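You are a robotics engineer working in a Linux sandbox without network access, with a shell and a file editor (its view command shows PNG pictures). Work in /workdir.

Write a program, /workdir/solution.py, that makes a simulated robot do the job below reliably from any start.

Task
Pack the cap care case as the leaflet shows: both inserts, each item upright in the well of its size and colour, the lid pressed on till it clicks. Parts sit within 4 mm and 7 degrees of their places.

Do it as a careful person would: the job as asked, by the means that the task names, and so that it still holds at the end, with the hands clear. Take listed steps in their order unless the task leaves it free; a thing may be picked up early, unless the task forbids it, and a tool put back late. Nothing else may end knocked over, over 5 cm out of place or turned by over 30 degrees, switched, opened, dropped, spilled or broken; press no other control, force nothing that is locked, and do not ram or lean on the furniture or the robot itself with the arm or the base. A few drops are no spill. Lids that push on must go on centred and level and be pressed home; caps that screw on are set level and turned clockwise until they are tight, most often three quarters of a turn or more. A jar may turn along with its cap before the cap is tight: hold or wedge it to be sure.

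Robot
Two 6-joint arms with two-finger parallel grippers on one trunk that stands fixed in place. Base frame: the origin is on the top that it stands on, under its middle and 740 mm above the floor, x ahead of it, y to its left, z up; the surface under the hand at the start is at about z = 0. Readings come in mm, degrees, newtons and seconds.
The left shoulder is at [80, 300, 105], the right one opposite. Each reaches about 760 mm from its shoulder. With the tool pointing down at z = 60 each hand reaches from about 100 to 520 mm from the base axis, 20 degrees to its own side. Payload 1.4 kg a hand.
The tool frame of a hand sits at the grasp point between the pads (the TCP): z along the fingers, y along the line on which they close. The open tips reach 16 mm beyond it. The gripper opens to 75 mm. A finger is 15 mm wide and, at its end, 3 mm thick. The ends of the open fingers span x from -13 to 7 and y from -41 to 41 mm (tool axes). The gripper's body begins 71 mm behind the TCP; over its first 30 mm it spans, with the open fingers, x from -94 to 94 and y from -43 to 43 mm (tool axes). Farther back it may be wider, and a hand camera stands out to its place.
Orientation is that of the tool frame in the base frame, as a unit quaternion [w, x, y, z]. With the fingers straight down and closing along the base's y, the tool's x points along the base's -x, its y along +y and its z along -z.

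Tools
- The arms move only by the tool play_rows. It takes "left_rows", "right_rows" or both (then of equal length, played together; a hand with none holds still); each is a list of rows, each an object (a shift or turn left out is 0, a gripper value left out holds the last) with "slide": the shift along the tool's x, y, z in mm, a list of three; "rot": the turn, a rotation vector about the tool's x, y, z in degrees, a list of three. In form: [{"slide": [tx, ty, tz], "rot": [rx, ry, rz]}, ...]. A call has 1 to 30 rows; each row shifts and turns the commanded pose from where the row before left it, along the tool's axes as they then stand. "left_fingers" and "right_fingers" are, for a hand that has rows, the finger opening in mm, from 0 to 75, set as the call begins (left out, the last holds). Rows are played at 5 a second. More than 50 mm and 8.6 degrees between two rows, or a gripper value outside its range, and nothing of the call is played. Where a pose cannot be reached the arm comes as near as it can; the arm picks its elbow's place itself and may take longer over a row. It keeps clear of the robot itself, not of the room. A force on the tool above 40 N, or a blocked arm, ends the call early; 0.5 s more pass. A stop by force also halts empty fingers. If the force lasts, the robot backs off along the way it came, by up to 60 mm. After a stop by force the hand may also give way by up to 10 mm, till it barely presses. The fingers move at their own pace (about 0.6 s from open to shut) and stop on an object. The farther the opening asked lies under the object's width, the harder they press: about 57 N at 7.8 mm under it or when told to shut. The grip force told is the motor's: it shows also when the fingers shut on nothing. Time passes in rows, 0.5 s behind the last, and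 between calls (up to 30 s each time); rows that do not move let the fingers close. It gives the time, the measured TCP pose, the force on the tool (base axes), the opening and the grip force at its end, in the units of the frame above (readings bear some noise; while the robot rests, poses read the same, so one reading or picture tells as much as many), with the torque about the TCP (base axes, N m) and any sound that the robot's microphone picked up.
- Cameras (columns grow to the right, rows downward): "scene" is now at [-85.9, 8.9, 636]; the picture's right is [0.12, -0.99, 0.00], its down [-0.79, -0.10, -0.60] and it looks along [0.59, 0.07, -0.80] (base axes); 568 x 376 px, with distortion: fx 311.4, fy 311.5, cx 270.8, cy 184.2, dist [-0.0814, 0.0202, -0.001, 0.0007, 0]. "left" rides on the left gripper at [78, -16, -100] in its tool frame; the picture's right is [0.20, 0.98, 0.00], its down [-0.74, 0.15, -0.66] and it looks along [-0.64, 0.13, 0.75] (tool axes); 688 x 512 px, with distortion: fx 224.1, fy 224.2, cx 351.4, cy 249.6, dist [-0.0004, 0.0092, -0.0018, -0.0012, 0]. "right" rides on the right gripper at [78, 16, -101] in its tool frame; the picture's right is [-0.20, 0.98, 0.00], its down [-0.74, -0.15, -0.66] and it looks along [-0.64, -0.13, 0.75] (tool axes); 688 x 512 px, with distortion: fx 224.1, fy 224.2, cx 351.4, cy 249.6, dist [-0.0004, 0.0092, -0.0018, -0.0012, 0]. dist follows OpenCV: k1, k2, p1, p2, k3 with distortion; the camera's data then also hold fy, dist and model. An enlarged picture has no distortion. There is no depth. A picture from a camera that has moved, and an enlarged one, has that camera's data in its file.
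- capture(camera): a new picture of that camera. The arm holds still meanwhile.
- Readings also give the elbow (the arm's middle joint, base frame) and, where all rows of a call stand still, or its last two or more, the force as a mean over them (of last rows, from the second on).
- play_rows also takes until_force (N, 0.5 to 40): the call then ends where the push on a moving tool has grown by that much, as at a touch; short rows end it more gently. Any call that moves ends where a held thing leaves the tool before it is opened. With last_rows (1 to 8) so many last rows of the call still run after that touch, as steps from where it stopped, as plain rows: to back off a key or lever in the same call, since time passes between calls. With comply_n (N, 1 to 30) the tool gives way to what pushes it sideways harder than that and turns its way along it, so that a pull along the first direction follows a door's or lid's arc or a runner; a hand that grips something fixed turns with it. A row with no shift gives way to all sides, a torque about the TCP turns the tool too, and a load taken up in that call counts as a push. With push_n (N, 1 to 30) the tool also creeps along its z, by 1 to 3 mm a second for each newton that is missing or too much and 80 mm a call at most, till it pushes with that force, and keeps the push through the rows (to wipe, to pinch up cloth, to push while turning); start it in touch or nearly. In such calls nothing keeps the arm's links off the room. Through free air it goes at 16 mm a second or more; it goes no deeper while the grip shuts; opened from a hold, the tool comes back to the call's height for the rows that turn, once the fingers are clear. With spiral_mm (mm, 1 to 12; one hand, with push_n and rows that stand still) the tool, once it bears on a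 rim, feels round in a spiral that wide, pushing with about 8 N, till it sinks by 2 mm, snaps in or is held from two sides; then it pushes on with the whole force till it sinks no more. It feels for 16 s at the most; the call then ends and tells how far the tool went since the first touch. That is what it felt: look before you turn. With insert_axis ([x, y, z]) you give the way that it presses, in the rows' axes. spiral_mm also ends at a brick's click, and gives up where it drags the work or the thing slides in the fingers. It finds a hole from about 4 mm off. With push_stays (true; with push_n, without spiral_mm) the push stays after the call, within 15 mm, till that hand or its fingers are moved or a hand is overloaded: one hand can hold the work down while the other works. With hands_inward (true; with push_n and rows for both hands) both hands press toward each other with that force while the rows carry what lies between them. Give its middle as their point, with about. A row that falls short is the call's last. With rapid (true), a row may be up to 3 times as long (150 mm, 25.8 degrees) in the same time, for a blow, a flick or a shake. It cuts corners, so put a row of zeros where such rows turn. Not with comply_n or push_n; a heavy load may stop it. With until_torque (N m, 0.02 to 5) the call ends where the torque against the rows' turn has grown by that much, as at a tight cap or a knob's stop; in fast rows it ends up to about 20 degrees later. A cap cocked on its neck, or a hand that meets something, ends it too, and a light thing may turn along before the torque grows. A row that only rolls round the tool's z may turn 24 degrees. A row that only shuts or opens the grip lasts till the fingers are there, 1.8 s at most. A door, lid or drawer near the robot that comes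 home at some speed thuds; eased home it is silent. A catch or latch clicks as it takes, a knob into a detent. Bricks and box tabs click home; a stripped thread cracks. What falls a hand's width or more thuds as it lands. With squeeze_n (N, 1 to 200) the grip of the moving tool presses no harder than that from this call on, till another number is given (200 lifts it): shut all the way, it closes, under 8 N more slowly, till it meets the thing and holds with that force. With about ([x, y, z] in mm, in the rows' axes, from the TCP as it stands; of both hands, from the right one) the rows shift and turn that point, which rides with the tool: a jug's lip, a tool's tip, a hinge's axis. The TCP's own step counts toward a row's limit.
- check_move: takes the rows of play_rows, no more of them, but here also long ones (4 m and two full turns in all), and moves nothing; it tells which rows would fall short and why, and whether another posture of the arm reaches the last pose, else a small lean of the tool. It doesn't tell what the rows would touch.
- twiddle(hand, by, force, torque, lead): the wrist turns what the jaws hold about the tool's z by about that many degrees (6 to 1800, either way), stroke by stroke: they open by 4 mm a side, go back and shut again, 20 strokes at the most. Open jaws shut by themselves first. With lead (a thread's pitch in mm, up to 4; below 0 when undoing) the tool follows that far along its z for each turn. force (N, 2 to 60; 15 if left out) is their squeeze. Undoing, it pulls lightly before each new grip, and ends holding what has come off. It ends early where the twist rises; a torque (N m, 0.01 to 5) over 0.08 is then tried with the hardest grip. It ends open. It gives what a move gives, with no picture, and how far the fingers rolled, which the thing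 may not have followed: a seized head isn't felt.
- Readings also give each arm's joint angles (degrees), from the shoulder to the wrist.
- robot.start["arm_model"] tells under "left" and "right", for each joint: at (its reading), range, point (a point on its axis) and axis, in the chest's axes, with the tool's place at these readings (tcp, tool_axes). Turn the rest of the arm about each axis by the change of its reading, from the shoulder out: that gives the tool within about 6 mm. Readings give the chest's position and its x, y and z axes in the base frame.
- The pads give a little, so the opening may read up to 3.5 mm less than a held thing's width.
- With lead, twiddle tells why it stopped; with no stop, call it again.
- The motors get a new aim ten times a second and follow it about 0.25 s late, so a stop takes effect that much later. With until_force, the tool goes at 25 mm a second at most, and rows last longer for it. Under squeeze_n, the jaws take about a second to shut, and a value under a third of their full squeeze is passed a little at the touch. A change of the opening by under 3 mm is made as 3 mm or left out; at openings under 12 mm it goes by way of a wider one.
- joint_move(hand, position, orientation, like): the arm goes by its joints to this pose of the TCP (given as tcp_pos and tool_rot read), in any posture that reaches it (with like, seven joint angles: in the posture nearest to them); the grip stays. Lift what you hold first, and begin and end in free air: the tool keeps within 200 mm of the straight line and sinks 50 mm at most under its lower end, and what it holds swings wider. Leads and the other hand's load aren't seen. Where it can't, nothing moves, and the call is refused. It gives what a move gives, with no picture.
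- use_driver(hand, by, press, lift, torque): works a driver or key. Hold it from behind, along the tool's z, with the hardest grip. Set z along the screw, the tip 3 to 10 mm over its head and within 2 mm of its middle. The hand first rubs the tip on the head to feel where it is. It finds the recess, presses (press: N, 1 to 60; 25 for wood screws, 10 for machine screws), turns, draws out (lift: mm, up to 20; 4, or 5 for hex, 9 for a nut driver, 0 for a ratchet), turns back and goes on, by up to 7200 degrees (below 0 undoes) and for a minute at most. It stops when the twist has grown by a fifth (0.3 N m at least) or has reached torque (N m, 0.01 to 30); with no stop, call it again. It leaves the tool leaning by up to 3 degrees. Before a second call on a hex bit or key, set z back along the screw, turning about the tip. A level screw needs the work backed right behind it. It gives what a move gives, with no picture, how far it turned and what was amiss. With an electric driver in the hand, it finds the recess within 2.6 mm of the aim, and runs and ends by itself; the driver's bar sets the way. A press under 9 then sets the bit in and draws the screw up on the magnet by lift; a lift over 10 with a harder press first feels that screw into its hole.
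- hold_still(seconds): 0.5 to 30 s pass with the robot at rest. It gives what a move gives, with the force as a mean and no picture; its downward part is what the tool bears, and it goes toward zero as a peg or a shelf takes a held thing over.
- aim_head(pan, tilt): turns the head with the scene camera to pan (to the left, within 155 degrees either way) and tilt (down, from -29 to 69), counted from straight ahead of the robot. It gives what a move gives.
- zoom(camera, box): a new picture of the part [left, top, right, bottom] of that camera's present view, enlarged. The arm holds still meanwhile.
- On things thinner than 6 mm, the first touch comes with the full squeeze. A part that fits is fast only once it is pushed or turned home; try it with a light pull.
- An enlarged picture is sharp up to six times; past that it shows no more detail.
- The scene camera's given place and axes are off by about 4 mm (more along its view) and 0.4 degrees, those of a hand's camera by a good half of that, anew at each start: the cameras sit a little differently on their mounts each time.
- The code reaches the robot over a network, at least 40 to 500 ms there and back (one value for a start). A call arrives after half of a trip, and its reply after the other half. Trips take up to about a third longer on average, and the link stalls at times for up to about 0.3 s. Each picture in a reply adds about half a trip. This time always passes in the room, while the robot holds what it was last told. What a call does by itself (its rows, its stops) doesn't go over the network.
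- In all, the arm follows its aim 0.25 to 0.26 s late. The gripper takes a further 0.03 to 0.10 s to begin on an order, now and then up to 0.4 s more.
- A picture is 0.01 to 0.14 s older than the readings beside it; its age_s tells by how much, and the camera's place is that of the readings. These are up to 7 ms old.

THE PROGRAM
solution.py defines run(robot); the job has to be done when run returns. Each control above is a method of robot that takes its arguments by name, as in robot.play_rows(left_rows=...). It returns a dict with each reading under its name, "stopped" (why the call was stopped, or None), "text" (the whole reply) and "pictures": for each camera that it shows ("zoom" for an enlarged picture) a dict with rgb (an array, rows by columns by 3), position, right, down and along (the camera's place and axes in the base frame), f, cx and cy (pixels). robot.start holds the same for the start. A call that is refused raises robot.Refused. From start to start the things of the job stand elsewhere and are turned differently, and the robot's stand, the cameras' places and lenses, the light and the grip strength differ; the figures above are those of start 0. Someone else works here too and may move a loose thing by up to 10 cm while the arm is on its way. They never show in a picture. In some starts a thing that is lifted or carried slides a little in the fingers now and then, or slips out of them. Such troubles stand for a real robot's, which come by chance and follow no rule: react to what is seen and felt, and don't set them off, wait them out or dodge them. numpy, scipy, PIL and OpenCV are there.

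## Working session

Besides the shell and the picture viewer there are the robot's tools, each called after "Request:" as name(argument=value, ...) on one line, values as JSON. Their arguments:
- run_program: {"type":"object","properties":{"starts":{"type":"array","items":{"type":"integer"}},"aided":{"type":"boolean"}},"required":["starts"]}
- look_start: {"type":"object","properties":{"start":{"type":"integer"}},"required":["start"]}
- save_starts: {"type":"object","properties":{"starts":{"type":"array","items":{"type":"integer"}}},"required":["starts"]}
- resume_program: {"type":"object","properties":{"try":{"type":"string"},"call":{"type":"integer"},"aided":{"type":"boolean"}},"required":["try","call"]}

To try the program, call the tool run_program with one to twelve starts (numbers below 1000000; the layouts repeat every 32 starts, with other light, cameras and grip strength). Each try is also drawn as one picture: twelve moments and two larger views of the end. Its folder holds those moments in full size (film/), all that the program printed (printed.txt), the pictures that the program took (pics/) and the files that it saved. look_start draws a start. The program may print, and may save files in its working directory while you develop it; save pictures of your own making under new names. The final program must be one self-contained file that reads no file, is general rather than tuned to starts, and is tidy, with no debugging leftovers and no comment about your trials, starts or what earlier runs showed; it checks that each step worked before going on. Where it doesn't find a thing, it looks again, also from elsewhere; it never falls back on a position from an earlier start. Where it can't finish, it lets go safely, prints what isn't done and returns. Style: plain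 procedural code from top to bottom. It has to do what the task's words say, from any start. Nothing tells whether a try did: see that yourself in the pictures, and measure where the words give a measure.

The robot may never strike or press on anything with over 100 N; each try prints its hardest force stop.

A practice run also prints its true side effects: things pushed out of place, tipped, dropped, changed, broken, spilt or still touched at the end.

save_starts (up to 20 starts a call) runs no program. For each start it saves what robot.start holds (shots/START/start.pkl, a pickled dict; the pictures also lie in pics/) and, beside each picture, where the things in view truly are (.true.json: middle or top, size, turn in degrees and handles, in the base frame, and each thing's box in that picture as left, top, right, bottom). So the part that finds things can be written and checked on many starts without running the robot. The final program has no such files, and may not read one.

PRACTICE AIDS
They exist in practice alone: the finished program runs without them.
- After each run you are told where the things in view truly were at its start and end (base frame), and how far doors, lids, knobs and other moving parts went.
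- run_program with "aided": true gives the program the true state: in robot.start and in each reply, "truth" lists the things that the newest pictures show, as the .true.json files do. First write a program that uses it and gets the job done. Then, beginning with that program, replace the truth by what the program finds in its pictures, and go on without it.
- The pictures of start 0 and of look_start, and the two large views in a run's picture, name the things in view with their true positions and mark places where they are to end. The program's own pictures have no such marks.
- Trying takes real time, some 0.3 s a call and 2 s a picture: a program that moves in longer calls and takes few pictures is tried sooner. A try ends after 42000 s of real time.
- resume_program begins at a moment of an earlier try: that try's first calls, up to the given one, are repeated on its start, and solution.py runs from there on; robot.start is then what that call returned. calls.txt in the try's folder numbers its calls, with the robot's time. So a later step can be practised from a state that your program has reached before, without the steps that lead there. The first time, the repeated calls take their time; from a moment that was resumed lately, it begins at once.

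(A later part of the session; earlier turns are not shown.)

```bash
cd /workdir && cat src/45_belief.py
```

```text
# ---------------------------------------------------------------- where everything is
#
# One Kalman filter holds the errors of the cameras' seats, of the arms' readings and of each thing's pose.
# An arm has: offsets of six joints, sag of four, the seat of its base, play at the tool, the seat of its camera.

PLAY = np.array([0.9, 0.9, 0.7, 0.18, 0.18, 0.18])
ARM_DOUBT = np.r_[1.5, 2, 2, 2.5, 2.5, 2.5, 0.15, 0.15, 0.5, 0.5, 4, 4, 3, 0.3, 0.3, 0.5, PLAY, 1.5, 1.5, 2, 0.2, 0.2, 0.2]
SCENE_DOUBT = np.array([3, 3, 5, 0.35, 0.35, 0.35])
HEAD, HEAD_CAMERA = np.array([-160.0, 0.0, 694.0]), pose([91, 0, 25], [[0, 0, 1], [-1, 0, 0], [0, -1, 0]])
SIZES = {'scene': 6, 'left': 28, 'right': 28, **{name: 6 for name in SHAPES}}
SLOTS = {name: slice(end - SIZES[name], end) for name, end in zip(SIZES, itertools.accumulate(SIZES.values()))}
STATES = sum(SIZES.values())


def picture_pose(picture):
    axes = np.array([picture['right'], picture['down'], picture['along']], float).T
    return pose(picture['position'], Rotation.from_matrix(axes).as_matrix())


def new_job(robot):
    """All that the program keeps: readings, commands, and what it believes about the table."""
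    start = robot.start
    doubt = np.r_[SCENE_DOUBT, ARM_DOUBT, ARM_DOUBT, np.zeros(6 * len(SHAPES))]
    job = SimpleNamespace(robot=robot, reply=start, errors=np.zeros(STATES), cov=np.diag(doubt ** 2), frames={}, parents={},
                          lenses=start['pictures'], aims={}, joints={}, mounts={}, gains={}, openings={}, walls=[], packed=[], mishaps=[], alarms=[], last_seen={})
    for hand in HANDS:
        job.aims[hand] = tool_read(start, hand)
        job.joints[hand] = joints_of(hand, job.aims[hand])
        job.mounts[hand] = inverse(job.aims[hand]) @ picture_pose(start['pictures'][hand])
        job.openings[hand] = start[hand + '_opening']
    return job


def base_seat(hand, errors):
    return pose(arm_base(hand)) @ nudge(errors[..., 10:16]) @ pose(-arm_base(hand))


def true_links(job, hand, joints, errors=None):
    """Where the links and the tool truly are when the joints read so."""
    errors = job.errors[SLOTS[hand]] if errors is None else errors
    bent = joints + errors[..., :6]
    bent[..., 1:5] += errors[..., 6:10] * gravity(hand, joints)
    seat = base_seat(hand, errors)
    frames = [seat @ frame for frame in links(hand, bent)]
    return frames[:-1] + [frames[-1] @ nudge(errors[..., 16:22])]


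def true_tool(job, hand):
    return true_links(job, hand, job.joints[hand])[-1]


def joints_for(job, hand, tools):
    """What the joints have to read for the tool truly to stand at these poses."""
    errors = job.errors[SLOTS[hand]]
    bent = joints_of(hand, inverse(base_seat(hand, errors)) @ tools @ inverse(nudge(errors[16:22])))
    joints = bent - errors[:6]
    joints[..., 1:5] -= errors[6:10] * gravity(hand, joints)
    return joints


def whereabouts(job, name):
    """The pose of a thing or of a hand's camera, and how it steps in its own axes with each error."""
    if name is None:
        return np.eye(4), np.zeros((6, STATES))
    errors = job.errors[SLOTS[name]]
    if name in HANDS:
        trials = errors + 0.01 * np.eye(29, 28, -1)
        frames = true_links(job, name, job.joints[name], trials)[-1] @ job.mounts[name] @ nudge(trials[:, 22:])
        slope = np.zeros((6, STATES))
        slope[:, SLOTS[name]] = step_of(inverse(frames[0]) @ frames[1:]).T / 0.01
        return frames[0], slope
    parent, slope = whereabouts(job, job.parents[name])
    frame = job.frames[name] @ nudge(errors)
    slope = adjoint(inverse(frame)) @ slope
    slope[:, SLOTS[name]] += np.eye(6)
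    return parent @ frame, slope


def where(job, name):
    if name is None:
        return np.eye(4)
    if name in HANDS:
        return true_tool(job, name) @ job.mounts[name] @ nudge(job.errors[SLOTS[name]][22:])
    return where(job, job.parents[name]) @ job.frames[name] @ nudge(job.errors[SLOTS[name]])


def camera_of(job, view):
    if view['camera'] in HANDS:
        return whereabouts(job, view['camera'])
    slope = np.zeros((6, STATES))
    slope[:, SLOTS['scene']] = np.eye(6)
    return view['pose'] @ nudge(job.errors[SLOTS['scene']]), slope


def sighting(job, view, name):
    """A thing's expected pose in the camera's axes, and how that steps with each error."""
    (camera, camera_slope), (frame, slope) = camera_of(job, view), whereabouts(job, name)
    seen = inverse(camera) @ frame
    return seen, slope - adjoint(inverse(seen)) @ camera_slope


def doubt_of(frame, shift, turn, height=0.15, lean=0.05):
    """The covariance, in a thing's own axes, of shifts and turns on the table and of small ones off it."""
    both = np.kron(np.eye(2), frame[:3, :3])
    return both.T @ np.diag([shift, shift, height, lean, lean, turn]) ** 2 @ both


def believe(job, name, frame, spread, parent=None):
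    """Start afresh on a thing: its pose in the base frame, how doubtful that is, and what it rides on."""
    slot = SLOTS[name]
    job.frames[name], job.parents[name] = inverse(where(job, parent)) @ frame, parent
    job.errors[slot] = job.cov[slot, :] = job.cov[:, slot] = 0
    job.cov[slot, slot] = spread


def hand_over(job, name, parent):
    """Let a thing ride on another parent from now on; all that is known of it stays."""
    (frame, slope), (base, base_slope) = whereabouts(job, name), whereabouts(job, parent)
    local, change = inverse(base) @ frame, np.eye(STATES)
    change[SLOTS[name]] = slope - adjoint(inverse(local)) @ base_slope
    job.cov = change @ job.cov @ change.T
    job.frames[name], job.parents[name], job.errors[SLOTS[name]] = local, parent, 0


def loosen(job, name, spread):
    """Add to the doubt about a thing's pose, or about the play of an arm."""
    slot = np.arange(STATES)[SLOTS[name]][16 * (name in HANDS):][:6]
    job.cov[np.ix_(slot, slot)] += spread


def insist(job, slope, miss, doubt):
    """Take into the filter that some measures, which step so with the errors, are greater by so much."""
    gain = job.cov @ slope.T @ np.linalg.inv(slope @ job.cov @ slope.T + np.diag(np.square(doubt)))
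    job.errors = job.errors + gain @ miss
    job.cov = job.cov - gain @ slope @ job.cov


def turn_round(job, name):
    """Give a thing's own axes half a turn; all that is known of it stays."""
    slot, half = SLOTS[name], standing(0, 0, 180)
    signs = np.ones(STATES)
    signs[slot] = (-1, -1, 1, -1, -1, 1)
    job.frames[name] = job.frames[name] @ half
    job.errors, job.cov = job.errors * signs, job.cov * np.outer(signs, signs)


def note_joints(job, hand, tool):
    """Take a new reading; the farther the arm went, the less of its play is still known."""
    joints = joints_of(hand, tool)
    keep = np.exp(-np.abs(joints - job.joints[hand]).sum() / 6)
    play = np.arange(STATES)[SLOTS[hand]][16:22]
    job.joints[hand] = joints
    job.errors[play] *= keep
    job.cov[play, :] *= keep
    job.cov[:, play] *= keep
    job.cov[play, play] += (1 - keep ** 2) * PLAY ** 2


def arm_solids(job, hand, lens=True):
    frames = true_links(job, hand, job.joints[hand])
    parts = hand_solids(job.openings[hand]) + lens * [box_planes((64, -34, -126), (102, 34, -88))]
    return [moved_planes(frames[link], box) for link, box in LINK_BOXES] + [moved_planes(frames[-1], part) for part in parts]


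def blockers_of(job, view, name, seen):
    """The solids, in the camera's axes, that may hide a part of a thing seen so."""
    back = inverse(camera_of(job, view)[0])
    if 'robot' not in view:
        view['robot'] = [moved_planes(back, planes) for planes in view['arms']]
    solids = list(view['robot'])
    middle = carry(seen, [SHAPES[name]['middle']])[0]
    for other in job.frames:
        if other == name or other == 'case lid':
            continue
        frame, shape = back @ where(job, other), SHAPES[other]
        centre = carry(frame, [shape['middle']])[0]
        nearest = middle * np.clip(centre @ middle / (middle @ middle), 0, 1)
        if norm(centre - nearest) < shape['extent'] + SHAPES[name]['extent']:
            solids += [moved_planes(frame, planes) for planes in shape['solids']]
    return solids


def measure(job, view, name, loose=0.0):
    """Fit a thing to a picture near where it is expected; loose is the covariance of a chance displacement."""
    guess, slope = sighting(job, view, name)
    spread = slope @ job.cov @ slope.T + loose + np.diag([0.3, 0.3, 0.3, 0.1, 0.1, 0.1]) ** 2
    return locate(view, name, guess, spread, blockers_of(job, view, name, guess))


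def learn(job, view, name, fit, loose, culprit):
    """Take a fit into the filter. Where it contradicts the filter, the culprit is taken to have been displaced."""
    turn = np.degrees(0.15 / SHAPES[name]['extent'])
    floor = np.linalg.inv(np.eye(6) + fit['information'] @ np.diag([0.12, 0.12, 0.12, turn, turn, turn]) ** 2)
    information, evidence = floor @ fit['information'], floor @ fit['evidence']
    guess, slope = sighting(job, view, name)
    gap = step_of(inverse(guess) @ fit['seen'])
    surprise = gap @ np.linalg.solve(np.eye(6) + information @ slope @ job.cov @ slope.T, information @ gap)
    if surprise > 22:
        loosen(job, culprit, loose)
    before = job.errors.copy()
    for _ in range(2):
        guess, slope = sighting(job, view, name)
        gain = job.cov @ slope.T @ np.linalg.inv(np.eye(6) + information @ slope @ job.cov @ slope.T)
        miss = step_of(inverse(guess) @ fit['start']) + slope @ (job.errors - before)
        job.errors = before + gain @ (evidence + information @ miss)
    job.cov -= gain @ information @ slope @ job.cov
    job.cov = (job.cov + job.cov.T) / 2


def table_grid(step, centre=None, radius=None):
    """Points on the table within the robot's reach, or round a centre."""
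    low, high = ((-50, -900), (740, 900)) if centre is None else (centre[:2] - radius, centre[:2] + radius)
    x, y = np.meshgrid(np.arange(low[0], high[0], step), np.arange(low[1], high[1], step), indexing='ij')
    return np.stack([x, y, 0 * x], -1)


def solids_of(job, names):
    return [moved_planes(where(job, name), planes) for name in names for planes in SHAPES[name]['solids']]


def shown(job, view, points):
    """Where points of the base frame appear in a view, and whether they lie within it."""
    local = carry(inverse(camera_of(job, view)[0]), points)
    places = pixels(view, local)
    return places, (probe(view['free'], places) > 0.99) & (local[..., 2] > 20)


def bare_points(job, view, points):
    """Which of these points of the table a view shows with nothing known in the way, and where."""
    places, inside = shown(job, view, points)
    solids = view['arms'] + job.walls + solids_of(job, job.frames)
    if 'care case' in job.frames:
        solids.append(moved_planes(where(job, 'care case'), box_planes((-153, -98, 0), (153, 98, 18))))
    inside[inside] = ~hidden(points[inside] + UP, camera_of(job, view)[0][:3, 3], solids, -4)
    return places, inside


def wood_gains(job, view):
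    """The factors, pixel by pixel, that bring the table's wood to its standard colour; the last ones where none shows."""
    points = table_grid(11).reshape(-1, 3)
    points = points[(points[:, 0] > 0) & (np.abs(points[:, 1]) < 830)]
    places, bare = bare_points(job, view, points)
    tones = np.log(probe(view['rgb'], places[bare]) + 5.0)
    warmth = tones[:, 0] - tones[:, 2]
    wood = (warmth > 0.25) & (warmth < 1.2) & (np.abs(tones[:, 0] - tones[:, 1] - 0.38 * warmth) < 0.15)
    if wood.sum() < 40:
        return job.gains.get(view['camera'], 1.0)
    wood &= np.abs(warmth - np.percentile(warmth[wood], 70)) < 0.15
    usual = np.median(tones[wood], 0)
    job.gains[view['camera']] = np.array(COLOURS['wood']) / (np.exp(usual) - 5)
    rows, columns = view['rgb'].shape[:2]
    cells = np.stack(np.meshgrid(np.linspace(0, columns, 16), np.linspace(0, rows, 12)), -1)
    reach = 55 * view['f'] / norm(points[bare][wood] - view['pose'][:3, 3])
    weights = np.exp(-0.5 * (norm(cells[:, :, None] - places[bare][wood]) / reach) ** 2)
    shade = weights @ np.clip((tones[wood] - usual).mean(1), -0.7, 0.4) / (weights.sum(-1) + 1)
    return job.gains[view['camera']] * cv2.resize(np.exp(-0.8 * shade), (columns, rows))[..., None]


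def view_of(job, camera, picture):
    """A picture made ready for matching."""
    view = {key: picture[key] for key in ('f', 'fy', 'cx', 'cy', 'dist', 'rgb') if key in picture}
    view.update(camera=camera, pose=picture_pose(picture), tones={})
    if camera in HANDS:
        note_joints(job, camera, view['pose'] @ inverse(job.mounts[camera]))
    view['free'] = np.pad(np.ones(np.subtract(picture['rgb'].shape[:2], 6), np.float32), 3)
    view['arms'] = arm_solids(job, 'left', camera != 'left') + arm_solids(job, 'right', camera != 'right') + STAND
    view['image'] = (picture['rgb'] * wood_gains(job, view)).astype(np.float32)
    view['smooth'] = cv2.GaussianBlur(view['image'], (0, 0), 0.7)
    return view


def look_all(job, camera):
    return view_of(job, camera, job.robot.capture(camera=camera)['pictures'][camera])


def enlarge(job, camera, place, power):
    """A view of the camera's picture round a place in it, enlarged so many times."""
    size = np.array(job.lenses[camera]['rgb'].shape[1::-1], float)
    half = size / 2 / np.clip(power, 1.02, 6)
    middle = np.clip(place, half, size - half)
    reply = job.robot.zoom(camera=camera, box=[*(middle - half).tolist(), *(middle + half).tolist()])
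    return view_of(job, camera, reply['pictures']['zoom'])


def look(job, camera, point, radius):
    """A view that shows so many mm round a point; the head turns to it."""
    lens = job.lenses[camera]
    if camera in HANDS:
        frame = where(job, camera)
    else:
        toward = point - HEAD
        pan = np.degrees(np.arctan2(toward[1], toward[0]))
        tilt = min(68.0, np.degrees(np.arctan2(-toward[2], norm(toward[:2]))) + 2)
        job.robot.aim_head(pan=float(pan), tilt=float(tilt))
        frame = pose(HEAD, spin(2, pan) @ spin(1, tilt)) @ HEAD_CAMERA
    local = carry(inverse(frame), [point])[0]
    return enlarge(job, camera, pixels(lens, local), len(lens['rgb']) / 2 * local[2] / (lens['f'] * radius))
```

```bash
cd /workdir && cat src/50_find.py src/55_clear.py
```

```text
# ---------------------------------------------------------------- finding things

PENS = [name for name in ITEMS if ITEMS[name][6] == 'pen']
LARGE = ['care case', 'case lid', 'grey insert', 'green insert', 'leaflet']
SMALL = sorted(ITEMS, key=lambda name: name == 'black fabric pen')
IN_RACK = lifted(np.eye(4), 4.0)
SURE, CERTAIN = 0.52, 0.7


def tones_at(job, view, points, blur=1.4):
    """The tones that a view shows at points of the base frame, and whether they lie in it."""
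    places, inside = shown(job, view, points)
    return probe(blurred(view, blur), places), inside


def taken(job, name, points, margin=5):
    """Whether points of the table lie under some other thing."""
    out = np.zeros(len(points), bool)
    for other in set(job.frames) - {name, 'pen rack'}:
        shape, frame = SHAPES[other], where(job, other)
        local = np.abs(carry(inverse(frame), points) - shape['middle'])
        out |= (local < np.array([shape['a'], shape['b'] or shape['a'], shape['height'] / 2 + 8]) + margin).all(1)
    return out


def colour_score(job, view, name, poses, step):
    """How well a view shows a thing's colours at each of these poses, and other colours round its top."""
    shape = SHAPES[name]
    height, a, b, colour = shape['patch']
    spots = shape['spots'][::1 + len(shape['spots']) // 45]
    tones, inside = tones_at(job, view, carry(poses, spots[:, :3]))
    eye = carry(inverse(poses), [camera_of(job, view)[0][:3, 3]])
    facing = inside & ((unit(eye - spots[:, :3]) * spots[:, 3:6]).sum(-1) > 0.3)
    score = (likeness(tones, spots[:, 6:], spots[:, 5]) * facing).sum(1) / (facing.sum(1) + 2)
    for grow, sign in ((-1, 0.5), (1.5, -0.7)):
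        points = contour(a + grow * step, b and b + grow * step, (a + b) / 5)[0] + height * UP
        tones, inside = tones_at(job, view, carry(poses, points))
        score += sign * (likeness(tones, COLOURS[colour]) * inside).sum(1) / (inside.sum(1) + 2)
    return score


def prospects(job, view, name, rest, centre, radius):
    """The likeliest poses, with their scores, of a thing that rests so: one for each blob of its colour."""
    shape = SHAPES[name]
    height, a, b, colour = shape['patch']
    size, level = min(a, b or a), (height + rest[2, 3]) * UP
    step = float(np.clip(size / 5, 3, 7))
    grid = table_grid(step, centre, radius)
    tones, inside = tones_at(job, view, grid + level)
    like = likeness(tones, COLOURS[colour]) * inside
    blob = cv2.GaussianBlur(like, (0, 0), 0.45 * size / step) - 0.7 * cv2.GaussianBlur(like, (0, 0), 1.6 * max(a, b) / step)
    cells = grid.reshape(-1, 3)[np.argsort(-blob.ravel())[:min(4000, (blob > 0.05).sum())]]
    solids = view['arms'] + job.walls + solids_of(job, set(job.frames) - {name, 'case lid'})
    cells = cells[~hidden(cells + level, camera_of(job, view)[0][:3, 3], solids, 3) & ~taken(job, name, cells)]
    yaws = np.arange(-12, 13, 4) if name == 'leaflet' else np.arange(0, shape['period'] or 1, np.clip(500 / max(a, b), 6, 20))
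    found = []
    while len(cells) and len(found) < (3 if name in BAYS else 10):
        distance = norm(cells - cells[0])
        near = cells[distance < 5.5 * step]
        poses = (standing(near[:, :1], near[:, 1:2], yaws) @ rest).reshape(-1, 4, 4)
        score = colour_score(job, view, name, poses, step)
        found.append((score.max(), poses[np.argmax(score)], view, rest))
        cells = cells[distance >= max(5.5 * step, size)]
    return found


def rests_of(name):
    """The ways in which a thing may rest with its middle over the origin: upright first, then on its sides."""
    shape = SHAPES[name]
    sides = [(spin(1, 90), shape['a'])] * (name in ITEMS) + [(spin(0, 90), shape['b'])] * (name in ITEMS and shape['b'] > 0)
    return [np.eye(4)] + [pose(half * UP, turn) @ pose(-shape['middle']) for turn, half in sides]


def rummage(job, view, name, centre, radius):
    """The likeliest poses, with their scores, of a thing that may have fallen: on the table, or askew on something."""
    shape, back = SHAPES[name], inverse(camera_of(job, view)[0])
    scale = view['f'] / carry(back, [centre])[0, 2]
    cells = table_grid(4 / scale, centre, radius).reshape(-1, 3)
    cells = cells[shown(job, view, cells)[1]]
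    raised = taken(job, name, cells, 5 + shape['a'] * (name not in ITEMS))
    found = []
    for rest, level in itertools.product(rests_of(name), (0, CASE_FLOOR + INSERT_TOP)):
        places = cells[raised if level else ~taken(job, name, cells, 0)] + level * UP
        period = shape['period'] if lean_of(rest) < 45 else 360
        for yaw in np.arange(0, period or 1, np.clip(500 / shape['extent'], 6, 15)) if len(places) else ():
            turned = standing(0, 0, yaw) @ rest
            marks = features(view, shape, back @ pose(centre + level * UP) @ turned, ())
            if len(marks['points']) >= 12:
                score = match(view, marks, back @ pose(places) @ turned, 2.0)
                found.append((score.max(), pose(places[np.argmax(score)]) @ turned, view, None if level else rest))
    found.sort(key=lambda option: -option[0])
    return [option for option in found if option[3] is not None][:20] + [option for option in found if option[3] is None][:10]


def try_pose(job, view, name, guess, rest):
    """A sighting of a thing near a guess, as (quality, pose, rest); without a rest it may lie anyhow."""
    shape, camera = SHAPES[name], camera_of(job, view)[0]
    turn = 4 if shape['extent'] > 60 else 10 * bool(shape['period'] or lean_of(guess) > 45)
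    believe(job, name, guess, doubt_of(guess, 2 + shape['extent'] / 25, turn, *((6, 10) if rest is None else ())))
    fit = measure(job, view, name)
    del job.frames[name], job.parents[name]
    if not fit:
        return 0.0, guess, rest
    frame = camera @ fit['seen']
    if rest is not None:
        foot = frame @ inverse(rest)
        sight = foot[:3, 3] - camera[:3, 3]
        x, y, _ = foot[:3, 3] - sight * foot[2, 3] / min(sight[2], -1)
        frame = standing(x, y, yaw_of(foot)) @ rest
    return fit['quality'] * min(1, 0.4 + fit['share']) - 0.06 * (rest is None), frame, rest


def find(job, views, name, centre=None, radius=None):
    """The sightings of a thing that stands upright, best first."""
    rest, found = IN_RACK if name in PENS else np.eye(4), []
    options = [option for view in views for option in prospects(job, view, name, rest, centre, radius)]
    for _, frame, view, _ in sorted(options, key=lambda option: -option[0])[:8]:
        found += [try_pose(job, view, name, frame @ standing(0, 0, turn), rest) for turn in (0, 180)[:1 + (name in BAYS)]]
        if max(sight[0] for sight in found) > CERTAIN:
            break
    return sorted(found, key=lambda sight: -sight[0])


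def adopt(job, name, sights, least):
    """Believe the best of some sightings if it is good enough; the head looks closely at doubtful ones."""
    shape, places, closer = SHAPES[name], [], []
    sights = sorted(sights, key=lambda sight: -sight[0])
    if name in ITEMS and least < CERTAIN and sights and sights[0][0] < CERTAIN:
        for quality, frame, rest in sights:
            middle = carry(frame, [shape['middle']])[0]
            if quality > 0.3 and len(places) < 3 and all(norm(middle - place) > 25 for place in places):
                places.append(middle)
                view = look(job, 'scene', middle, shape['extent'] + 45)
                near = [sight for sight in sights if norm(carry(sight[1], [shape['middle']])[0] - middle) < 25][:6]
                again = max([try_pose(job, view, name, *sight[1:]) for sight in near], key=lambda sight: sight[0])
                closer.append(again if again[0] else (quality, frame, rest))
    quality, frame, rest = max(closer or sights, key=lambda sight: sight[0], default=(0, None, None))
    if quality > least:
        believe(job, name, frame, doubt_of(frame, 5, 3, *((6, 5) if rest is None else ())))


def wood_map(job, views, grid):
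    """For points of the table: above zero where the views show wood, below where they show something else."""
    points = grid.reshape(-1, 3)
    score, count = np.zeros(len(points)), np.zeros(len(points))
    for view in views:
        places, bare = bare_points(job, view, points)
        tones = probe(blurred(view, 1.4), places[bare])
        warmth = tones[:, 0] - tones[:, 2]
        score[bare] += np.clip(np.minimum(warmth - 0.39, 0.17 - np.abs(tones[:, 0] - tones[:, 1] - 0.38 * warmth)) / 0.08, -1, 1)
        count[bare] += 1
    return (score / np.maximum(count, 1)).reshape(grid.shape[:-1])


def find_walls(job, views):
    """The walls stand where the table's wood ends, ahead and to either side."""
    job.walls, grid = [], table_grid(5, np.zeros(3), 1000)[200:]
    score, xs, ys = wood_map(job, views, grid), grid[:, 0, 0], grid[0, :, 1]
    score[taken(job, None, grid.reshape(-1, 3), -5).reshape(score.shape)] = 1
    across = score[xs < 600].sum(0)
    right, left = ys[::-1][np.argmax(np.cumsum(across[::-1]))], ys[np.argmax(np.cumsum(across))]
    back = xs[np.argmax(np.cumsum(score[:, (ys > right) & (ys < left)].sum(1)))]
    for name in set(job.frames) - {'leaflet', 'pen rack'}:
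        x, y, _ = carry(where(job, name), body_balls(name)[:, :3]).T
        back, right, left = max(back, x.max() + 6), min(right, y.min() - 6), max(left, y.max() + 6)
    job.walls = [box_planes((back, -1500, -50), (1500, 1500, 1000)), box_planes((-500, -1500, -50), (1500, right, 1000)),
                 box_planes((-500, left, -50), (1500, 1500, 1000))]


def label_side(job, view):
    """A view's vote on whether the case's label is at the side taken for its front; the better it shows a side, the louder."""
    frame, eye = where(job, 'care case'), camera_of(job, view)[0][:3, 3]
    side = -np.sign(carry(inverse(frame), [eye])[0, 1])
    xs = np.r_[np.linspace(-48, 48, 25), np.linspace(-140, -70, 12), np.linspace(70, 140, 12)]
    points = carry(frame, [(x, -side * 99.5, z) for z in (6, 9, 12) for x in xs])
    places, inside = shown(job, view, points)
    inside &= ~hidden(points, eye, solids_of(job, job.frames) + view['arms'], 0)
    light, label = probe(blurred(view, 0.8), places)[:, 0], np.abs(np.tile(xs, 3)) < 60
    if min((inside & label).sum(), (inside & ~label).sum()) < 20:
        return 0.0
    along, up = unit(places[24] - places[0]), places[2 * len(xs) + 12] - places[12]
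    contrast = np.percentile(light[inside & label], 75) - np.percentile(light[inside & ~label], 75)
    return side * (along[0] * up[1] - along[1] * up[0]) ** 2 * np.clip(contrast - 0.25, -0.25, 0.25)


def observe(job, view, names, least=0.5):
    """Refine what is believed of these things from a view; gives those that it confirmed."""
    confirmed = []
    for name in names:
        fit = measure(job, view, name) if in_sight(job, view, name) else None
        if fit and fit['quality'] > least and fit['share'] > 0.3:
            learn(job, view, name, fit, doubt_of(where(job, name), 2, 2), name)
            confirmed.append(name)
    return confirmed


def in_sight(job, view, name):
    return name in job.frames and shown(job, view, carry(where(job, name), [SHAPES[name]['middle']]))[1][0]


# ---------------------------------------------------------------- keeping clear

PARK = np.array([0.0, -35, 80, 20, 90, 0])
CRUISE = np.array([0.0, -10, 80, 78, 90, 0])
WIDE_BERTH = 22.0


def other_hand(hand):
    return 'left' if hand == 'right' else 'right'


def parked(job, hand):
    return norm(tool_of(hand, job.joints[hand])[:3, 3] - tool_of(hand, PARK)[:3, 3]) < 45


def bounded(planes):
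    """A solid with the middle and the half sizes of a box round it."""
    centre = np.linalg.lstsq(planes[:, :3], planes[:, 3], rcond=None)[0]
    reach = planes[:, 3] - planes[:, :3] @ centre
    return planes, centre, np.minimum(0.5 * reach @ np.abs(planes[:, :3]), 1.75 * reach.max())


def obstacles(job, hand, without=()):
    """All that a hand has to keep clear of, with the other arm parked."""
    other = other_hand(hand)
    frames = links(other, job.joints[other] if parked(job, other) else PARK)
    solids = [moved_planes(frames[link], box) for link, box in LINK_BOXES]
    solids += STAND + job.walls + solids_of(job, set(job.frames) - set(without))
    return [bounded(planes) for planes in solids]


def gaps_of(points, radii, solids, enough=40.0):
    """For each set of balls: the narrowest gap between them and the solids, up to what is enough."""
    flat, sizes = points.reshape(-1, 3), np.broadcast_to(radii, points.shape[:-1]).ravel()
    gaps = np.full(len(flat), enough)
    if len(flat):
        low, high = flat.min(0) - sizes.max() - enough, flat.max(0) + sizes.max() + enough
        for planes, centre, half in solids:
            if (centre + half > low).all() and (centre - half < high).all():
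                near = np.flatnonzero(flat[:, 2] - sizes < centre[2] + half[2] + enough)
                for axis in (1, 0):
                    near = near[np.abs(flat[near, axis] - centre[axis]) - sizes[near] < half[axis] + enough]
                gaps[near] = np.minimum(gaps[near], (planes[:, :3] @ flat[near].T - planes[:, 3:]).max(0) - sizes[near])
    return gaps.reshape(points.shape[:-1]).min(-1)


def body_gap(hand, joints, balls):
    """The gap between the balls that ride with a tool and the rods round each arm's foot and upper arm that the robot keeps it off."""
    frames, other, gaps = links(hand, joints), other_hand(hand), []
    rods = [(pose(arm_base(arm)), (0, -73, -78), (0, 73, -78), 47) for arm in HANDS]
    rods += [(upper, (0, 0, 0), (0, 0, UPPER_ARM), 46) for upper in (frames[1], links(other, PARK)[1])]
    for frame, low, high, radius in rods:
        local = carry(inverse(frame) @ frames[-1], balls[:, :3])
        gaps.append((norm(local - np.clip(local, low, high)) - 0.6 * balls[:, 3]).min(-1) - radius)
    return np.min(gaps, 0)


def clearance(job, hand, joints, balls, solids):
    """The narrowest gap round an arm, and round the balls that ride with its tool, for many sets of joint angles."""
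    frames = true_links(job, hand, joints)
    groups = [(frames[-1], balls)] + list(zip(frames, LINK_BALLS))
    points = np.concatenate([carry(frame, group[:, :3]) for frame, group in groups], -2)
    radii = np.concatenate([group[:, 3] for _, group in groups])
    return np.min([gaps_of(points, radii, solids), (points[..., 2] - radii).min(-1), body_gap(hand, joints, balls)], 0)


def body_balls(name):
    """A thing's outside as balls in its own axes."""
    shape = SHAPES[name]
    if name in ITEMS:
        ring = contour(shape['a'], shape['b'], 8)[0]
        points = np.vstack([ring + z * UP for z in np.linspace(0, shape['height'], 7)] + [np.zeros((1, 3))])
        return np.c_[points, np.zeros(len(points))]
    a, b, top = (72, 92, INSERT_TOP) if name in BAYS else (154, 99, LID_TOP)
    points = [contour(a, b, 9)[0] + z * UP for z in np.linspace(0, top, 2 + int(top / 30))]
    points.append([(x, y, z) for x in (-a, a) for y in (-b, b) for z in (0, top)])
    points.append([(x, y, 0 if name in BAYS else top - 2) for x in np.arange(12 - a, a, 12) for y in np.arange(12 - b, b, 12)][::1 if name in BAYS else 5])
    points = np.vstack(points)
    return np.c_[points, np.zeros(len(points))]


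def loaded_balls(hand, opening, name, grip):
    """The hand and a thing that it holds with the tool posed so in the thing's axes; a leaning grip may creep straight."""
    body, lean = body_balls(name), np.degrees(np.arcsin(grip[2, 1]))
    straight = pose(grip[:3, 3]) @ nudge(np.r_[0, 0, 0, lean * unit(np.cross(UP, grip[:3, 1]))]) @ pose(rot=grip[:3, :3])
    bodies = [np.c_[carry(inverse(way), body[:, :3]), body[:, 3]] for way in (grip, straight)[:1 + (abs(lean) > 4)]]
    return np.vstack([hand_balls(hand, opening), *bodies])


def workable(hand, joints):
    """Degrees to spare in the joints; none where the wrist would come back over the arm's base."""
    wrist = carry(inverse(links(hand, joints)[0]) @ links(hand, joints)[4], np.zeros((1, 3)))[..., 0, 0]
    return np.minimum(slack(joints), wrist - 50)


def route(job, hand, start, goal, balls, solids):
    """Joint angles to pass on a free way from start to goal, the goal included; None if none is found."""
    random = np.random.default_rng(len(job.packed))
    ends = np.array([start, goal])
    marks = np.array([[0, 0, 0], [84, 0, -107], [-95, 0, -70], [0, 60, 0]])
    end_gaps, end_places = clearance(job, hand, ends, balls, solids), tool_of(hand, ends)[:, :3, 3]

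    def passable(joints, berth):
        away = norm(tool_of(hand, joints)[:, None, :3, 3] - end_places)
        wanted = np.minimum(berth, (np.minimum(end_gaps, 0.8 * end_gaps) - 0.5 + berth / 120 * away).min(1))
        return (clearance(job, hand, joints, balls, solids) >= wanted) & (workable(hand, joints) > min(2, workable(hand, ends).min() - 1))

    for berth, count in ((WIDE_BERTH, 30), (WIDE_BERTH / 2, 120), (WIDE_BERTH / 4, 300)):
        nodes = [ends]
        for end in ends:
            tool = tool_of(hand, end)
            nodes.append(joints_of(hand, pose(np.outer((20, 40, 70, 100), UP)) @ tool))
            nodes.append(joints_of(hand, tool @ pose(np.outer((-25, -50, -90), UP))))
            high = np.r_[end[0], CRUISE[1:5], end[5]]
            nodes.append(np.linspace(end, high, 5)[1:])
            toward = end + (high - end) * random.uniform(0, 1, (count, 1)) ** 2
            nodes.append(toward + random.normal(size=(count, 6)) * [14, 14, 16, 22, 14, 25] * random.uniform(0.1, 1.2, (count, 1)))
        between = np.linspace(start, goal, count)
        between[:, 1:5] += (CRUISE + random.normal(size=(count, 6)) * 14 - between)[:, 1:5] * random.uniform(0.3, 1.2, (count, 1))
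        nodes = np.vstack(nodes + [between])
        nodes = nodes[(np.arange(len(nodes)) < 2) | passable(nodes, berth)]
        places = carry(tool_of(hand, nodes), marks)
        lengths = np.maximum(norm(places[:, None] - places).max(-1), 2.5 * np.abs(nodes[:, None] - nodes).max(-1))
        costs, tried = lengths + 40, set()
        while len(tried) < 5 * count:
            before = dijkstra(costs, indices=0, return_predecessors=True)[1]
            if before[1] < 0:
                break
            way = [1]
            while way[0]:
                way.insert(0, before[way[0]])
            for i, j in zip(way, way[1:]):
                if (i, j) not in tried:
                    tried.add((i, j))
                    line = np.linspace(nodes[i], nodes[j], int(lengths[i, j] / max(berth / 2, 7)) + 3)[1:-1]
                    if not (passable(line[::4], berth).all() and passable(line, berth).all()):
                        costs[i, j] = costs[j, i] = 0
                        costs[:, [i, j]] += 20 * (costs[:, [i, j]] > 0)
                        break
            else:
                return nodes[way[1:]]
    return None
```

```bash
cd /workdir && cat src/60_move.py src/65_plan.py
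```

```text
# ---------------------------------------------------------------- moving


def take_reply(job, reply):
    job.reply = reply
    for hand in HANDS:
        note_joints(job, hand, tool_read(reply, hand))
        job.openings[hand] = reply[hand + '_opening']


def play(job, hand, aims, **options):
    """Command the tool through these poses; false if the robot stopped on the way or fell short.

    job.aims keeps the commanded axes, in which rows count, and the place that the tool has truly got to.
    """
    if 'fingers' in options:
        options[hand + '_fingers'] = float(np.clip(options.pop('fingers'), 0, 75))
    for first in range(0, len(aims), 30):
        rows, last = [], job.aims[hand]
        for aim in aims[first:first + 30]:
            step = step_of(inverse(last) @ aim).round(1)
            rows.append(dict(slide=step[:3].tolist(), rot=step[3:].tolist()))
            last = last @ nudge(step)
        take_reply(job, job.robot.play_rows(**{hand + '_rows': rows}, **options))
        miss = step_of(inverse(last) @ tool_read(job.reply, hand))
        job.aims[hand] = last @ nudge(np.r_[miss[:3], miss[3:] * (0.2 if norm(miss[3:]) < 3 else 1)])
        if job.reply['stopped'] or norm(miss[:3]) > 25 or norm(miss[3:]) > 10:
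            return False
    return True


def glide(job, hand, tools, pace, **options):
    """Take the tool in straight lines through these true poses, by so many mm a row."""
    aims, read = [job.aims[hand]], tool_of(hand, job.joints[hand])
    for goal in tool_of(hand, joints_for(job, hand, np.reshape(tools, (-1, 4, 4)))):
        step = step_of(inverse(read) @ goal)
        count = int(max(norm(step[:3]) / pace, norm(step[3:]) / 4)) + 1
        aims += list(aims[-1] @ nudge(np.outer(np.arange(1, count + 1) / count, step)))
        read = goal
    return play(job, hand, aims[1:], **options)


def follow(job, hand, waypoints, **options):
    """Go by the joints through these joint angles, slowing down at each."""
    aims, last = [], joints_of(hand, job.aims[hand])
    for joints in waypoints:
        count = len(joint_line(hand, last, joints)) + 2
        shares = np.cumsum(np.r_[0.35, 0.7, np.ones(max(count - 3, 0)), 0.7, 0.25])
        aims += list(tool_of(hand, last + np.outer(shares / shares[-1], joints - last)))
        last = joints
    return play(job, hand, aims, **options)


def held_balls(job, hand, opening):
    for name in job.frames:
        if job.parents[name] == hand:
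            return loaded_balls(hand, opening, name, inverse(where(job, name)) @ true_tool(job, hand)), [name]
    return hand_balls(hand, opening), []


def travel(job, hand, goal, berth=0.0, **options):
    """Take an arm along a free way to these joint angles, with the other one parked.

    With a berth, it stops short of them where the gap round it falls under that.
    """
    if goal is not PARK and not park(job, other_hand(hand)):
        return False
    balls, held = held_balls(job, hand, max(job.openings[hand], options.get('fingers', 0)))
    solids = obstacles(job, hand, held)
    way = route(job, hand, job.joints[hand], goal, balls, solids)
    if way is not None and berth:
        line = np.concatenate([np.linspace(a, b, 41)[1:] for a, b in zip([job.joints[hand], *way], way)])
        away = norm(tool_of(hand, line)[:, :3, 3] - tool_of(hand, goal)[:3, 3])
        last = np.flatnonzero((clearance(job, hand, line, balls, solids) > berth) | (away > 90)).max(initial=0)
        way = [*way[:last // 40], line[last]]
    return way is not None and follow(job, hand, way, **options)


def park(job, *hands):
    return all([parked(job, hand) or travel(job, hand, PARK) for hand in hands])


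# ---------------------------------------------------------------- choosing grips

TILTS = (-38, -30, -22, -12, 0, 8, 16, 24, 31, 38, 44, 50)
STEEP_TILTS = (-90, -55, -48, -41, -35, 44, 50, 55, 61, 75, 90)
LEANS = (0, -8, 8, -16, 16, -23, 23, -30, 30)
GAPE, RELEASE = 16.0, 7.0
NEVER = 1e3


def turns_of(name):
    """The turns that leave a thing alike, as a column."""
    return standing(0, 0, np.arange(0, 360, SHAPES[name]['period'] or 15))[:, None]


def grips_of(name):
    """Tool poses in a thing's axes, by turn and by kind; each kind's width and cost.

    The tool tilts about the line on which the fingers close. On a handle it may also lean across that line, to reach farther.
    """
    shape = SHAPES[name]
    if name in BAYS:
        holds = [(yaw, INSERT_TOP, 12, lean, 0.0) for yaw in (90, 270) for lean in LEANS]
        holds += [(yaw, INSERT_TOP, 32, 0, 1.5) for yaw in (0, 180)]
    elif name == 'case lid':
        holds = [(0, LID_TOP, 24, lean, 0.0) for lean in LEANS]
    elif shape['b']:
        holds = [(yaw, INSERT_TOP + up, 2 * shape[side], 0, cost + up / 6)
                 for yaw, side, cost in ((90, 'a', 0.0), (0, 'b', 0.8)) for up in (0, 5)]
    elif ITEMS[name][6] == 'bottle':
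        holds = [(0, 30, 30, 0, 0.0), (0, 55, 20.6, 0, 1.2)]
    else:
        holds = [(0, max(INSERT_TOP, shape['height'] - 32) + up, 2 * shape['a'], 0, up / 6) for up in (0, 5)]
    poses, widths, costs = [], [], []
    for (yaw, level, width, lean, cost), tilt in itertools.product(holds, TILTS):
        turn = grip_turn(0, tilt)
        tips = pose([0, 0, level + 3.5 + (width / 2 + 6.5) * abs(np.sin(np.radians(lean)))], spin(2, yaw) @ spin(0, lean))
        poses.append(tips @ pose(-(FINGER_POINTS @ turn[2]).min() * UP, turn))
        widths.append(width)
        costs.append(cost + ((tilt - 5) / 35) ** 2 + lean ** 2 / 130)
    return SimpleNamespace(poses=turns_of(name) @ np.array(poses), widths=np.array(widths), costs=np.array(costs))


def fallen_grips(name):
    """Like grips_of, for a thing on its side: steep ones, with the fingertips short of the table."""
    shape = SHAPES[name]
    sides = [(0, shape['a'], shape['b'] or shape['a'])] + [(90, shape['b'], shape['a'])] * bool(shape['b'])
    poses, widths, costs = [], [], []
    for (yaw, half, across), tilt, level in itertools.product(sides, STEEP_TILTS, (shape['height'] / 2, shape['height'] - 10)):
        turn, side = grip_turn(0, tilt), np.sign(tilt)
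        tips = FINGER_POINTS[FINGER_POINTS[:, 2] > 0] @ turn.T
        place = side * (min(half - 1.5, 12) - (side * tips[:, 0]).max()), 0, level - (turn @ [-1, 0, 10])[2]
        poses.append(standing(0, 0, yaw) @ pose(place, turn))
        widths.append(20.6 if 'bottle' in name and level > 60 else 2 * across)
        costs.append(0.0 if abs(tilt) < 62 else 3.0)
    return SimpleNamespace(poses=turns_of(name) @ np.array(poses), widths=np.array(widths), costs=np.array(costs))


def aloft(job, hand, name, tool, grip, rise):
    """The pose of a tool with a thing in its grip, raised so far.

    Where the wrist can't bend for that, the thing hangs aslant. A leaning grip is drawn farther up and in, so that it may swing.
    """
    shape, frame = SHAPES[name], tool @ inverse(grip)
    foot = list(itertools.product((-shape['a'], shape['a']), (-shape['b'], shape['b']), [0]))
    ease = np.clip(1.6 * (joints_for(job, hand, lifted(tool, rise))[..., 3:4] - 80), 0, 18)
    axis = unit(np.cross(tool[..., :3, 3] - arm_base(hand), UP))
    held = pose(frame[..., :3, 3]) @ nudge(np.concatenate([0 * axis, ease * axis], -1)) @ pose(rot=frame[..., :3, :3])
    dip = carry(frame, foot)[..., 2].min(-1) - carry(held, foot)[..., 2].min(-1)
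    swing = 0.7 * shape['b'] * np.abs(grip[..., 2, 1:2]) * (UP + np.cross(axis, UP))
    return pose((rise + dip)[..., None] * UP + swing) @ held @ grip


def backed_off(name, tool, share=1.0):
    """The tool drawn up, square to the line on which the fingers close, till they are clear of the thing."""
    across = tool[..., :3, 1]
    return pose(share * (58 if 'bottle' in name else 40 if name in ITEMS else 33) * unit(UP - across * across[..., 2:])) @ tool


def rise_of(name, frame, solids):
    """How far a thing has to go straight up from this pose to be free of what stands round it."""
    body, rises = body_balls(name), np.array([22.0, 33, 43, 55, 67, 79, 97])
    gaps = gaps_of(carry(pose(np.outer(rises, UP)) @ frame, body[:, :3]), body[:, 3], solids, 11.5)
    return rises[np.argmax(gaps - rises / 200)]


def strain(job, hand, name, tools):
    """The joint angles at tool poses and on the way back from them, and how awkward these are."""
    joints = joints_for(job, hand, np.array([backed_off(name, tools, share) for share in (0, 0.5, 1)]))
    spare = workable(hand, joints)
    costs = (np.maximum(20 - spare[:2], 0) ** 2).mean(0) / 60 + (joints[0, ..., 5] / 110) ** 2 + ((joints[0, ..., 4] - 90) / 50) ** 2
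    return joints, np.where(spare.min(0) > 2, costs, NEVER)


def station(job, hand, name, grips, frame, gape, kinds=True):
    """What it costs to take a thing, or to let it go, at this pose: for each kind of grip, at its best turn."""
    solids = obstacles(job, hand, [name])
    itself = [bounded(moved_planes(frame, planes)) for planes in SHAPES[name]['solids']]
    rise, tools = rise_of(name, frame, solids), frame @ grips.poses
    joints, costs = strain(job, hand, name, tools)
    joints = np.concatenate([joints, [joints_for(job, hand, aloft(job, hand, name, tools, grips.poses, rise))]])
    if gape == RELEASE:
        costs += (np.maximum(150 - lean_of(tools), 0) / 10) ** 2 + 75 * tools[..., 2, 1] ** 2
    costs = np.where(kinds & (workable(hand, joints[-1]) > 2), costs, NEVER)
    for width in set(grips.widths):
        for stage in range(4):
            pick = (costs < NEVER) & (grips.widths == width)
            if pick.any():
                balls = hand_balls(hand, width + gape * (stage < 3))
                costs[pick] += NEVER * (clearance(job, hand, joints[stage, pick], balls, solids + itself * (stage < 3)) < 1)
        pick = (costs < NEVER) & (grips.widths == width)
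        if pick.any():
            balls = hand_balls(hand, width + gape)
            room = clearance(job, hand, joints_for(job, hand, lifted(tools[pick], 6)), balls, solids)
            elbow_room = body_gap(hand, joints[:, pick], balls).min(0)
            costs[pick] += np.maximum(9.5 - room, 0) / 3 + np.maximum(16 - elbow_room, 0) / 2
    for arm, failed in job.mishaps:
        costs += 2.5 * (arm == hand) * (np.abs(joints[0] - failed).max(-1) < 12)
    best = costs.argmin(0), np.arange(len(grips.widths))
    return SimpleNamespace(hand=hand, frame=frame, rise=rise, costs=costs[best], grips=grips.poses[best], at=joints[0][best], above=joints[-1][best])


def place_of(name):
    """What a thing is to end on, and its pose there."""
    if name in ITEMS:
        return ITEMS[name][0], standing(*ITEMS[name][1:3])
    return 'care case', standing(BAYS[name], 0, 0, CASE_FLOOR) if name in BAYS else standing(0, 0, 0, LID_SEAT)


def best_leg(job, name, grips, pairs, parent):
    """The cheapest way to carry a thing between a pair of stations for which a route is found."""
    options = [(grips.costs[kind] + take.costs[kind] + put.costs[kind], kind, take, put) for take, put in pairs for kind in range(len(grips.costs))]
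    routes = 0
    for cost, kind, take, put in sorted(options, key=lambda option: option[0])[:20]:
        if cost >= NEVER or routes == 3:
            break
        hand, grip, width = take.hand, take.grips[kind], grips.widths[kind]
        balls, solids = loaded_balls(hand, width, name, grip), obstacles(job, hand, [name])
        ends = np.array([take.above[kind], put.above[kind]])
        if clearance(job, hand, ends[int(job.parents[name] == hand):], balls, solids).min() < 2:
            continue
        routes += 1
        if route(job, hand, *ends, balls, solids) is not None:
            target = inverse(where(job, parent)) @ put.frame @ put.grips[kind] @ inverse(grip)
            return SimpleNamespace(name=name, hand=hand, grip=grip, width=width, lift=take.rise, rise=put.rise,
                                   parent=parent, target=target, cost=cost, start=take.at[kind], end=put.at[kind])
    return None


def stopovers(job, name, rest):
    """Poses where a thing may rest so for a while, the room round each, and what it then rides on."""
    shape, grid = SHAPES[name], table_grid(5)
    points = grid.reshape(-1, 3) + 8 * UP
    free = cv2.resize(job.bare, grid.shape[1::-1]).ravel() > -0.5
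    case = moved_planes(where(job, 'care case'), box_planes((-154, -99, 0), (154, 99, CASE_TOP)))
    for planes in STAND + TURRETS + job.walls + solids_of(job, set(job.frames) - {name}) + [case]:
        free &= (planes[:, :3] @ points.T - planes[:, 3:]).max(0) > 0
    distance = 5 * cv2.distanceTransform(np.uint8(free.reshape(grid.shape[:2])), cv2.DIST_L2, 5) - 3
    x, y, _ = grid[::4, ::4][distance[::4, ::4] > min(shape['a'], shape['b'] or shape['a'])].T
    yaws = np.arange(0, (shape['period'] or 1) if lean_of(rest) < 45 else 360, 15 if name in LARGE else 30)
    frames = standing(x[:, None], y[:, None], yaws).reshape(-1, 4, 4) @ rest
    frames = frames[np.minimum(*[norm(frames[:, :2, 3] - arm_base(hand)[:2]) for hand in HANDS]) < 560]
    sizes = itertools.product((1, 0.6, 0.2), [0]) if name in LARGE else itertools.product([1], (0, shape['height']))
    outline = np.vstack([contour(shape['a'] * part, shape['b'] * part, 12)[0] + height * UP for part, height in sizes])
    room = probe(distance, (carry(frames, outline) - grid[0, 0])[..., 1::-1] / 5).min(-1)
    frames, room = frames[room > 8], np.minimum(room[room > 8], 60)
    bays = [standing(x, 0, turn, CASE_FLOOR) for insert, x in BAYS.items() for turn in (0, 180) if name in BAYS and insert not in job.packed]
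    frames = np.concatenate([frames, where(job, 'care case') @ np.reshape(bays, (-1, 4, 4))])
    return frames, np.r_[room, [8] * len(bays)], [None] * len(room) + ['care case'] * len(bays)


def hope_of(job, name, grips, ends, frames):
    """A quick guess at the cost of a leg between one of some stations and each of many poses."""
    hope = np.full(len(frames), NEVER)
    for end in ends:
        kinds = np.argsort(end.costs + grips.costs)[:min(10, (end.costs < NEVER).sum())]
        near = norm(frames[:, :2, 3] - arm_base(end.hand)[:2]) < 600
        if len(kinds) and near.any():
            costs = strain(job, end.hand, name, frames[near, None, None] @ grips.poses[::1 + len(grips.poses) // 12, kinds])[1].min(1)
            hope[near] = np.minimum(hope[near], (costs + end.costs[kinds] + grips.costs[kinds]).min(1))
    return hope


def relay(job, name, grips, takes, rest, later, puts, least):
    """The best leg to a stopover, counting the leg from there to the puts in one of the later grips; None unless under least."""
    frames, room, parents = stopovers(job, name, rest)
    chosen = np.flatnonzero((np.random.default_rng(0).random(len(frames)) < 2500 / len(frames)) | (room == 8))
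    frames, room, best = frames[chosen], room[chosen], None
    hope = hope_of(job, name, grips, takes, frames) + hope_of(job, name, later, puts, frames) + 20 / room
    for _ in range(25):
        if not len(hope) or hope.min() >= least:
            break
        index = np.argmin(hope)
        frame, parent = frames[index], parents[chosen[index]]
        hope[(norm(frames[:, :3, 3] - frame[:3, 3]) < 45) & (norm(frames[:, :3, :3] - frame[:3, :3]).max(-1) < 0.35)] = NEVER
        onward = 20 / room[index] + min((station(job, put.hand, name, later, frame, GAPE, put.costs < NEVER).costs + put.costs + later.costs).min()
                                        for put in puts)
        if onward < least:
            pairs = [(take, station(job, take.hand, name, grips, frame, RELEASE if parent else GAPE, take.costs < NEVER)) for take in takes]
            leg = best_leg(job, name, grips, pairs, parent)
            if leg and leg.cost + onward < least:
                best, least = leg, leg.cost + onward - 1.5
    return best


def plan(job, name, onward=True):
    """The next leg of a thing's way to its place: straight there if it can be, else to where it can be taken anew.

    A thing that can't go on so, or isn't to, is put where it is easy to take, if it is held or lies on its side.
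    """
    usual, frame, holder, best = grips_of(name), where(job, name), job.parents[name], None
    rests = rests_of(name)
    rest = rests[0] if lean_of(frame) < 60 else max(rests, key=lambda rest: abs(rest[2, :2] @ frame[2, :2]))
    grips = later = usual if rest is rests[0] else fallen_grips(name)
    if holder in HANDS:
        grip = inverse(frame) @ true_tool(job, holder)
        grips = SimpleNamespace(poses=turns_of(name) @ grip, widths=np.array([job.openings[holder] + 1]), costs=np.zeros(1))
        takes = [SimpleNamespace(hand=holder, rise=0, costs=np.zeros(1), grips=[grip], at=[None], above=[job.joints[holder]])]
    else:
        takes = [station(job, hand, name, grips, frame, GAPE) for hand in HANDS]
    if onward:
        parent, local = place_of(name)
        place = where(job, parent) @ local
        best = best_leg(job, name, grips, [(take, station(job, take.hand, name, grips, place, RELEASE)) for take in takes], parent)
        if not best or best.cost > 6:
            puts = [station(job, hand, name, usual, place, RELEASE) for hand in HANDS]
            best = relay(job, name, grips, takes, rests[0], usual, puts, best.cost - 1 - 10 * (name in PENS) if best else NEVER) or best
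    if not best and (holder in HANDS or rest is not rests[0]):
        anywhere = [SimpleNamespace(hand=hand, costs=NEVER * (later.costs > 2)) for hand in HANDS]
        best = relay(job, name, grips, takes, rest, later, anywhere, NEVER)
    return best
```

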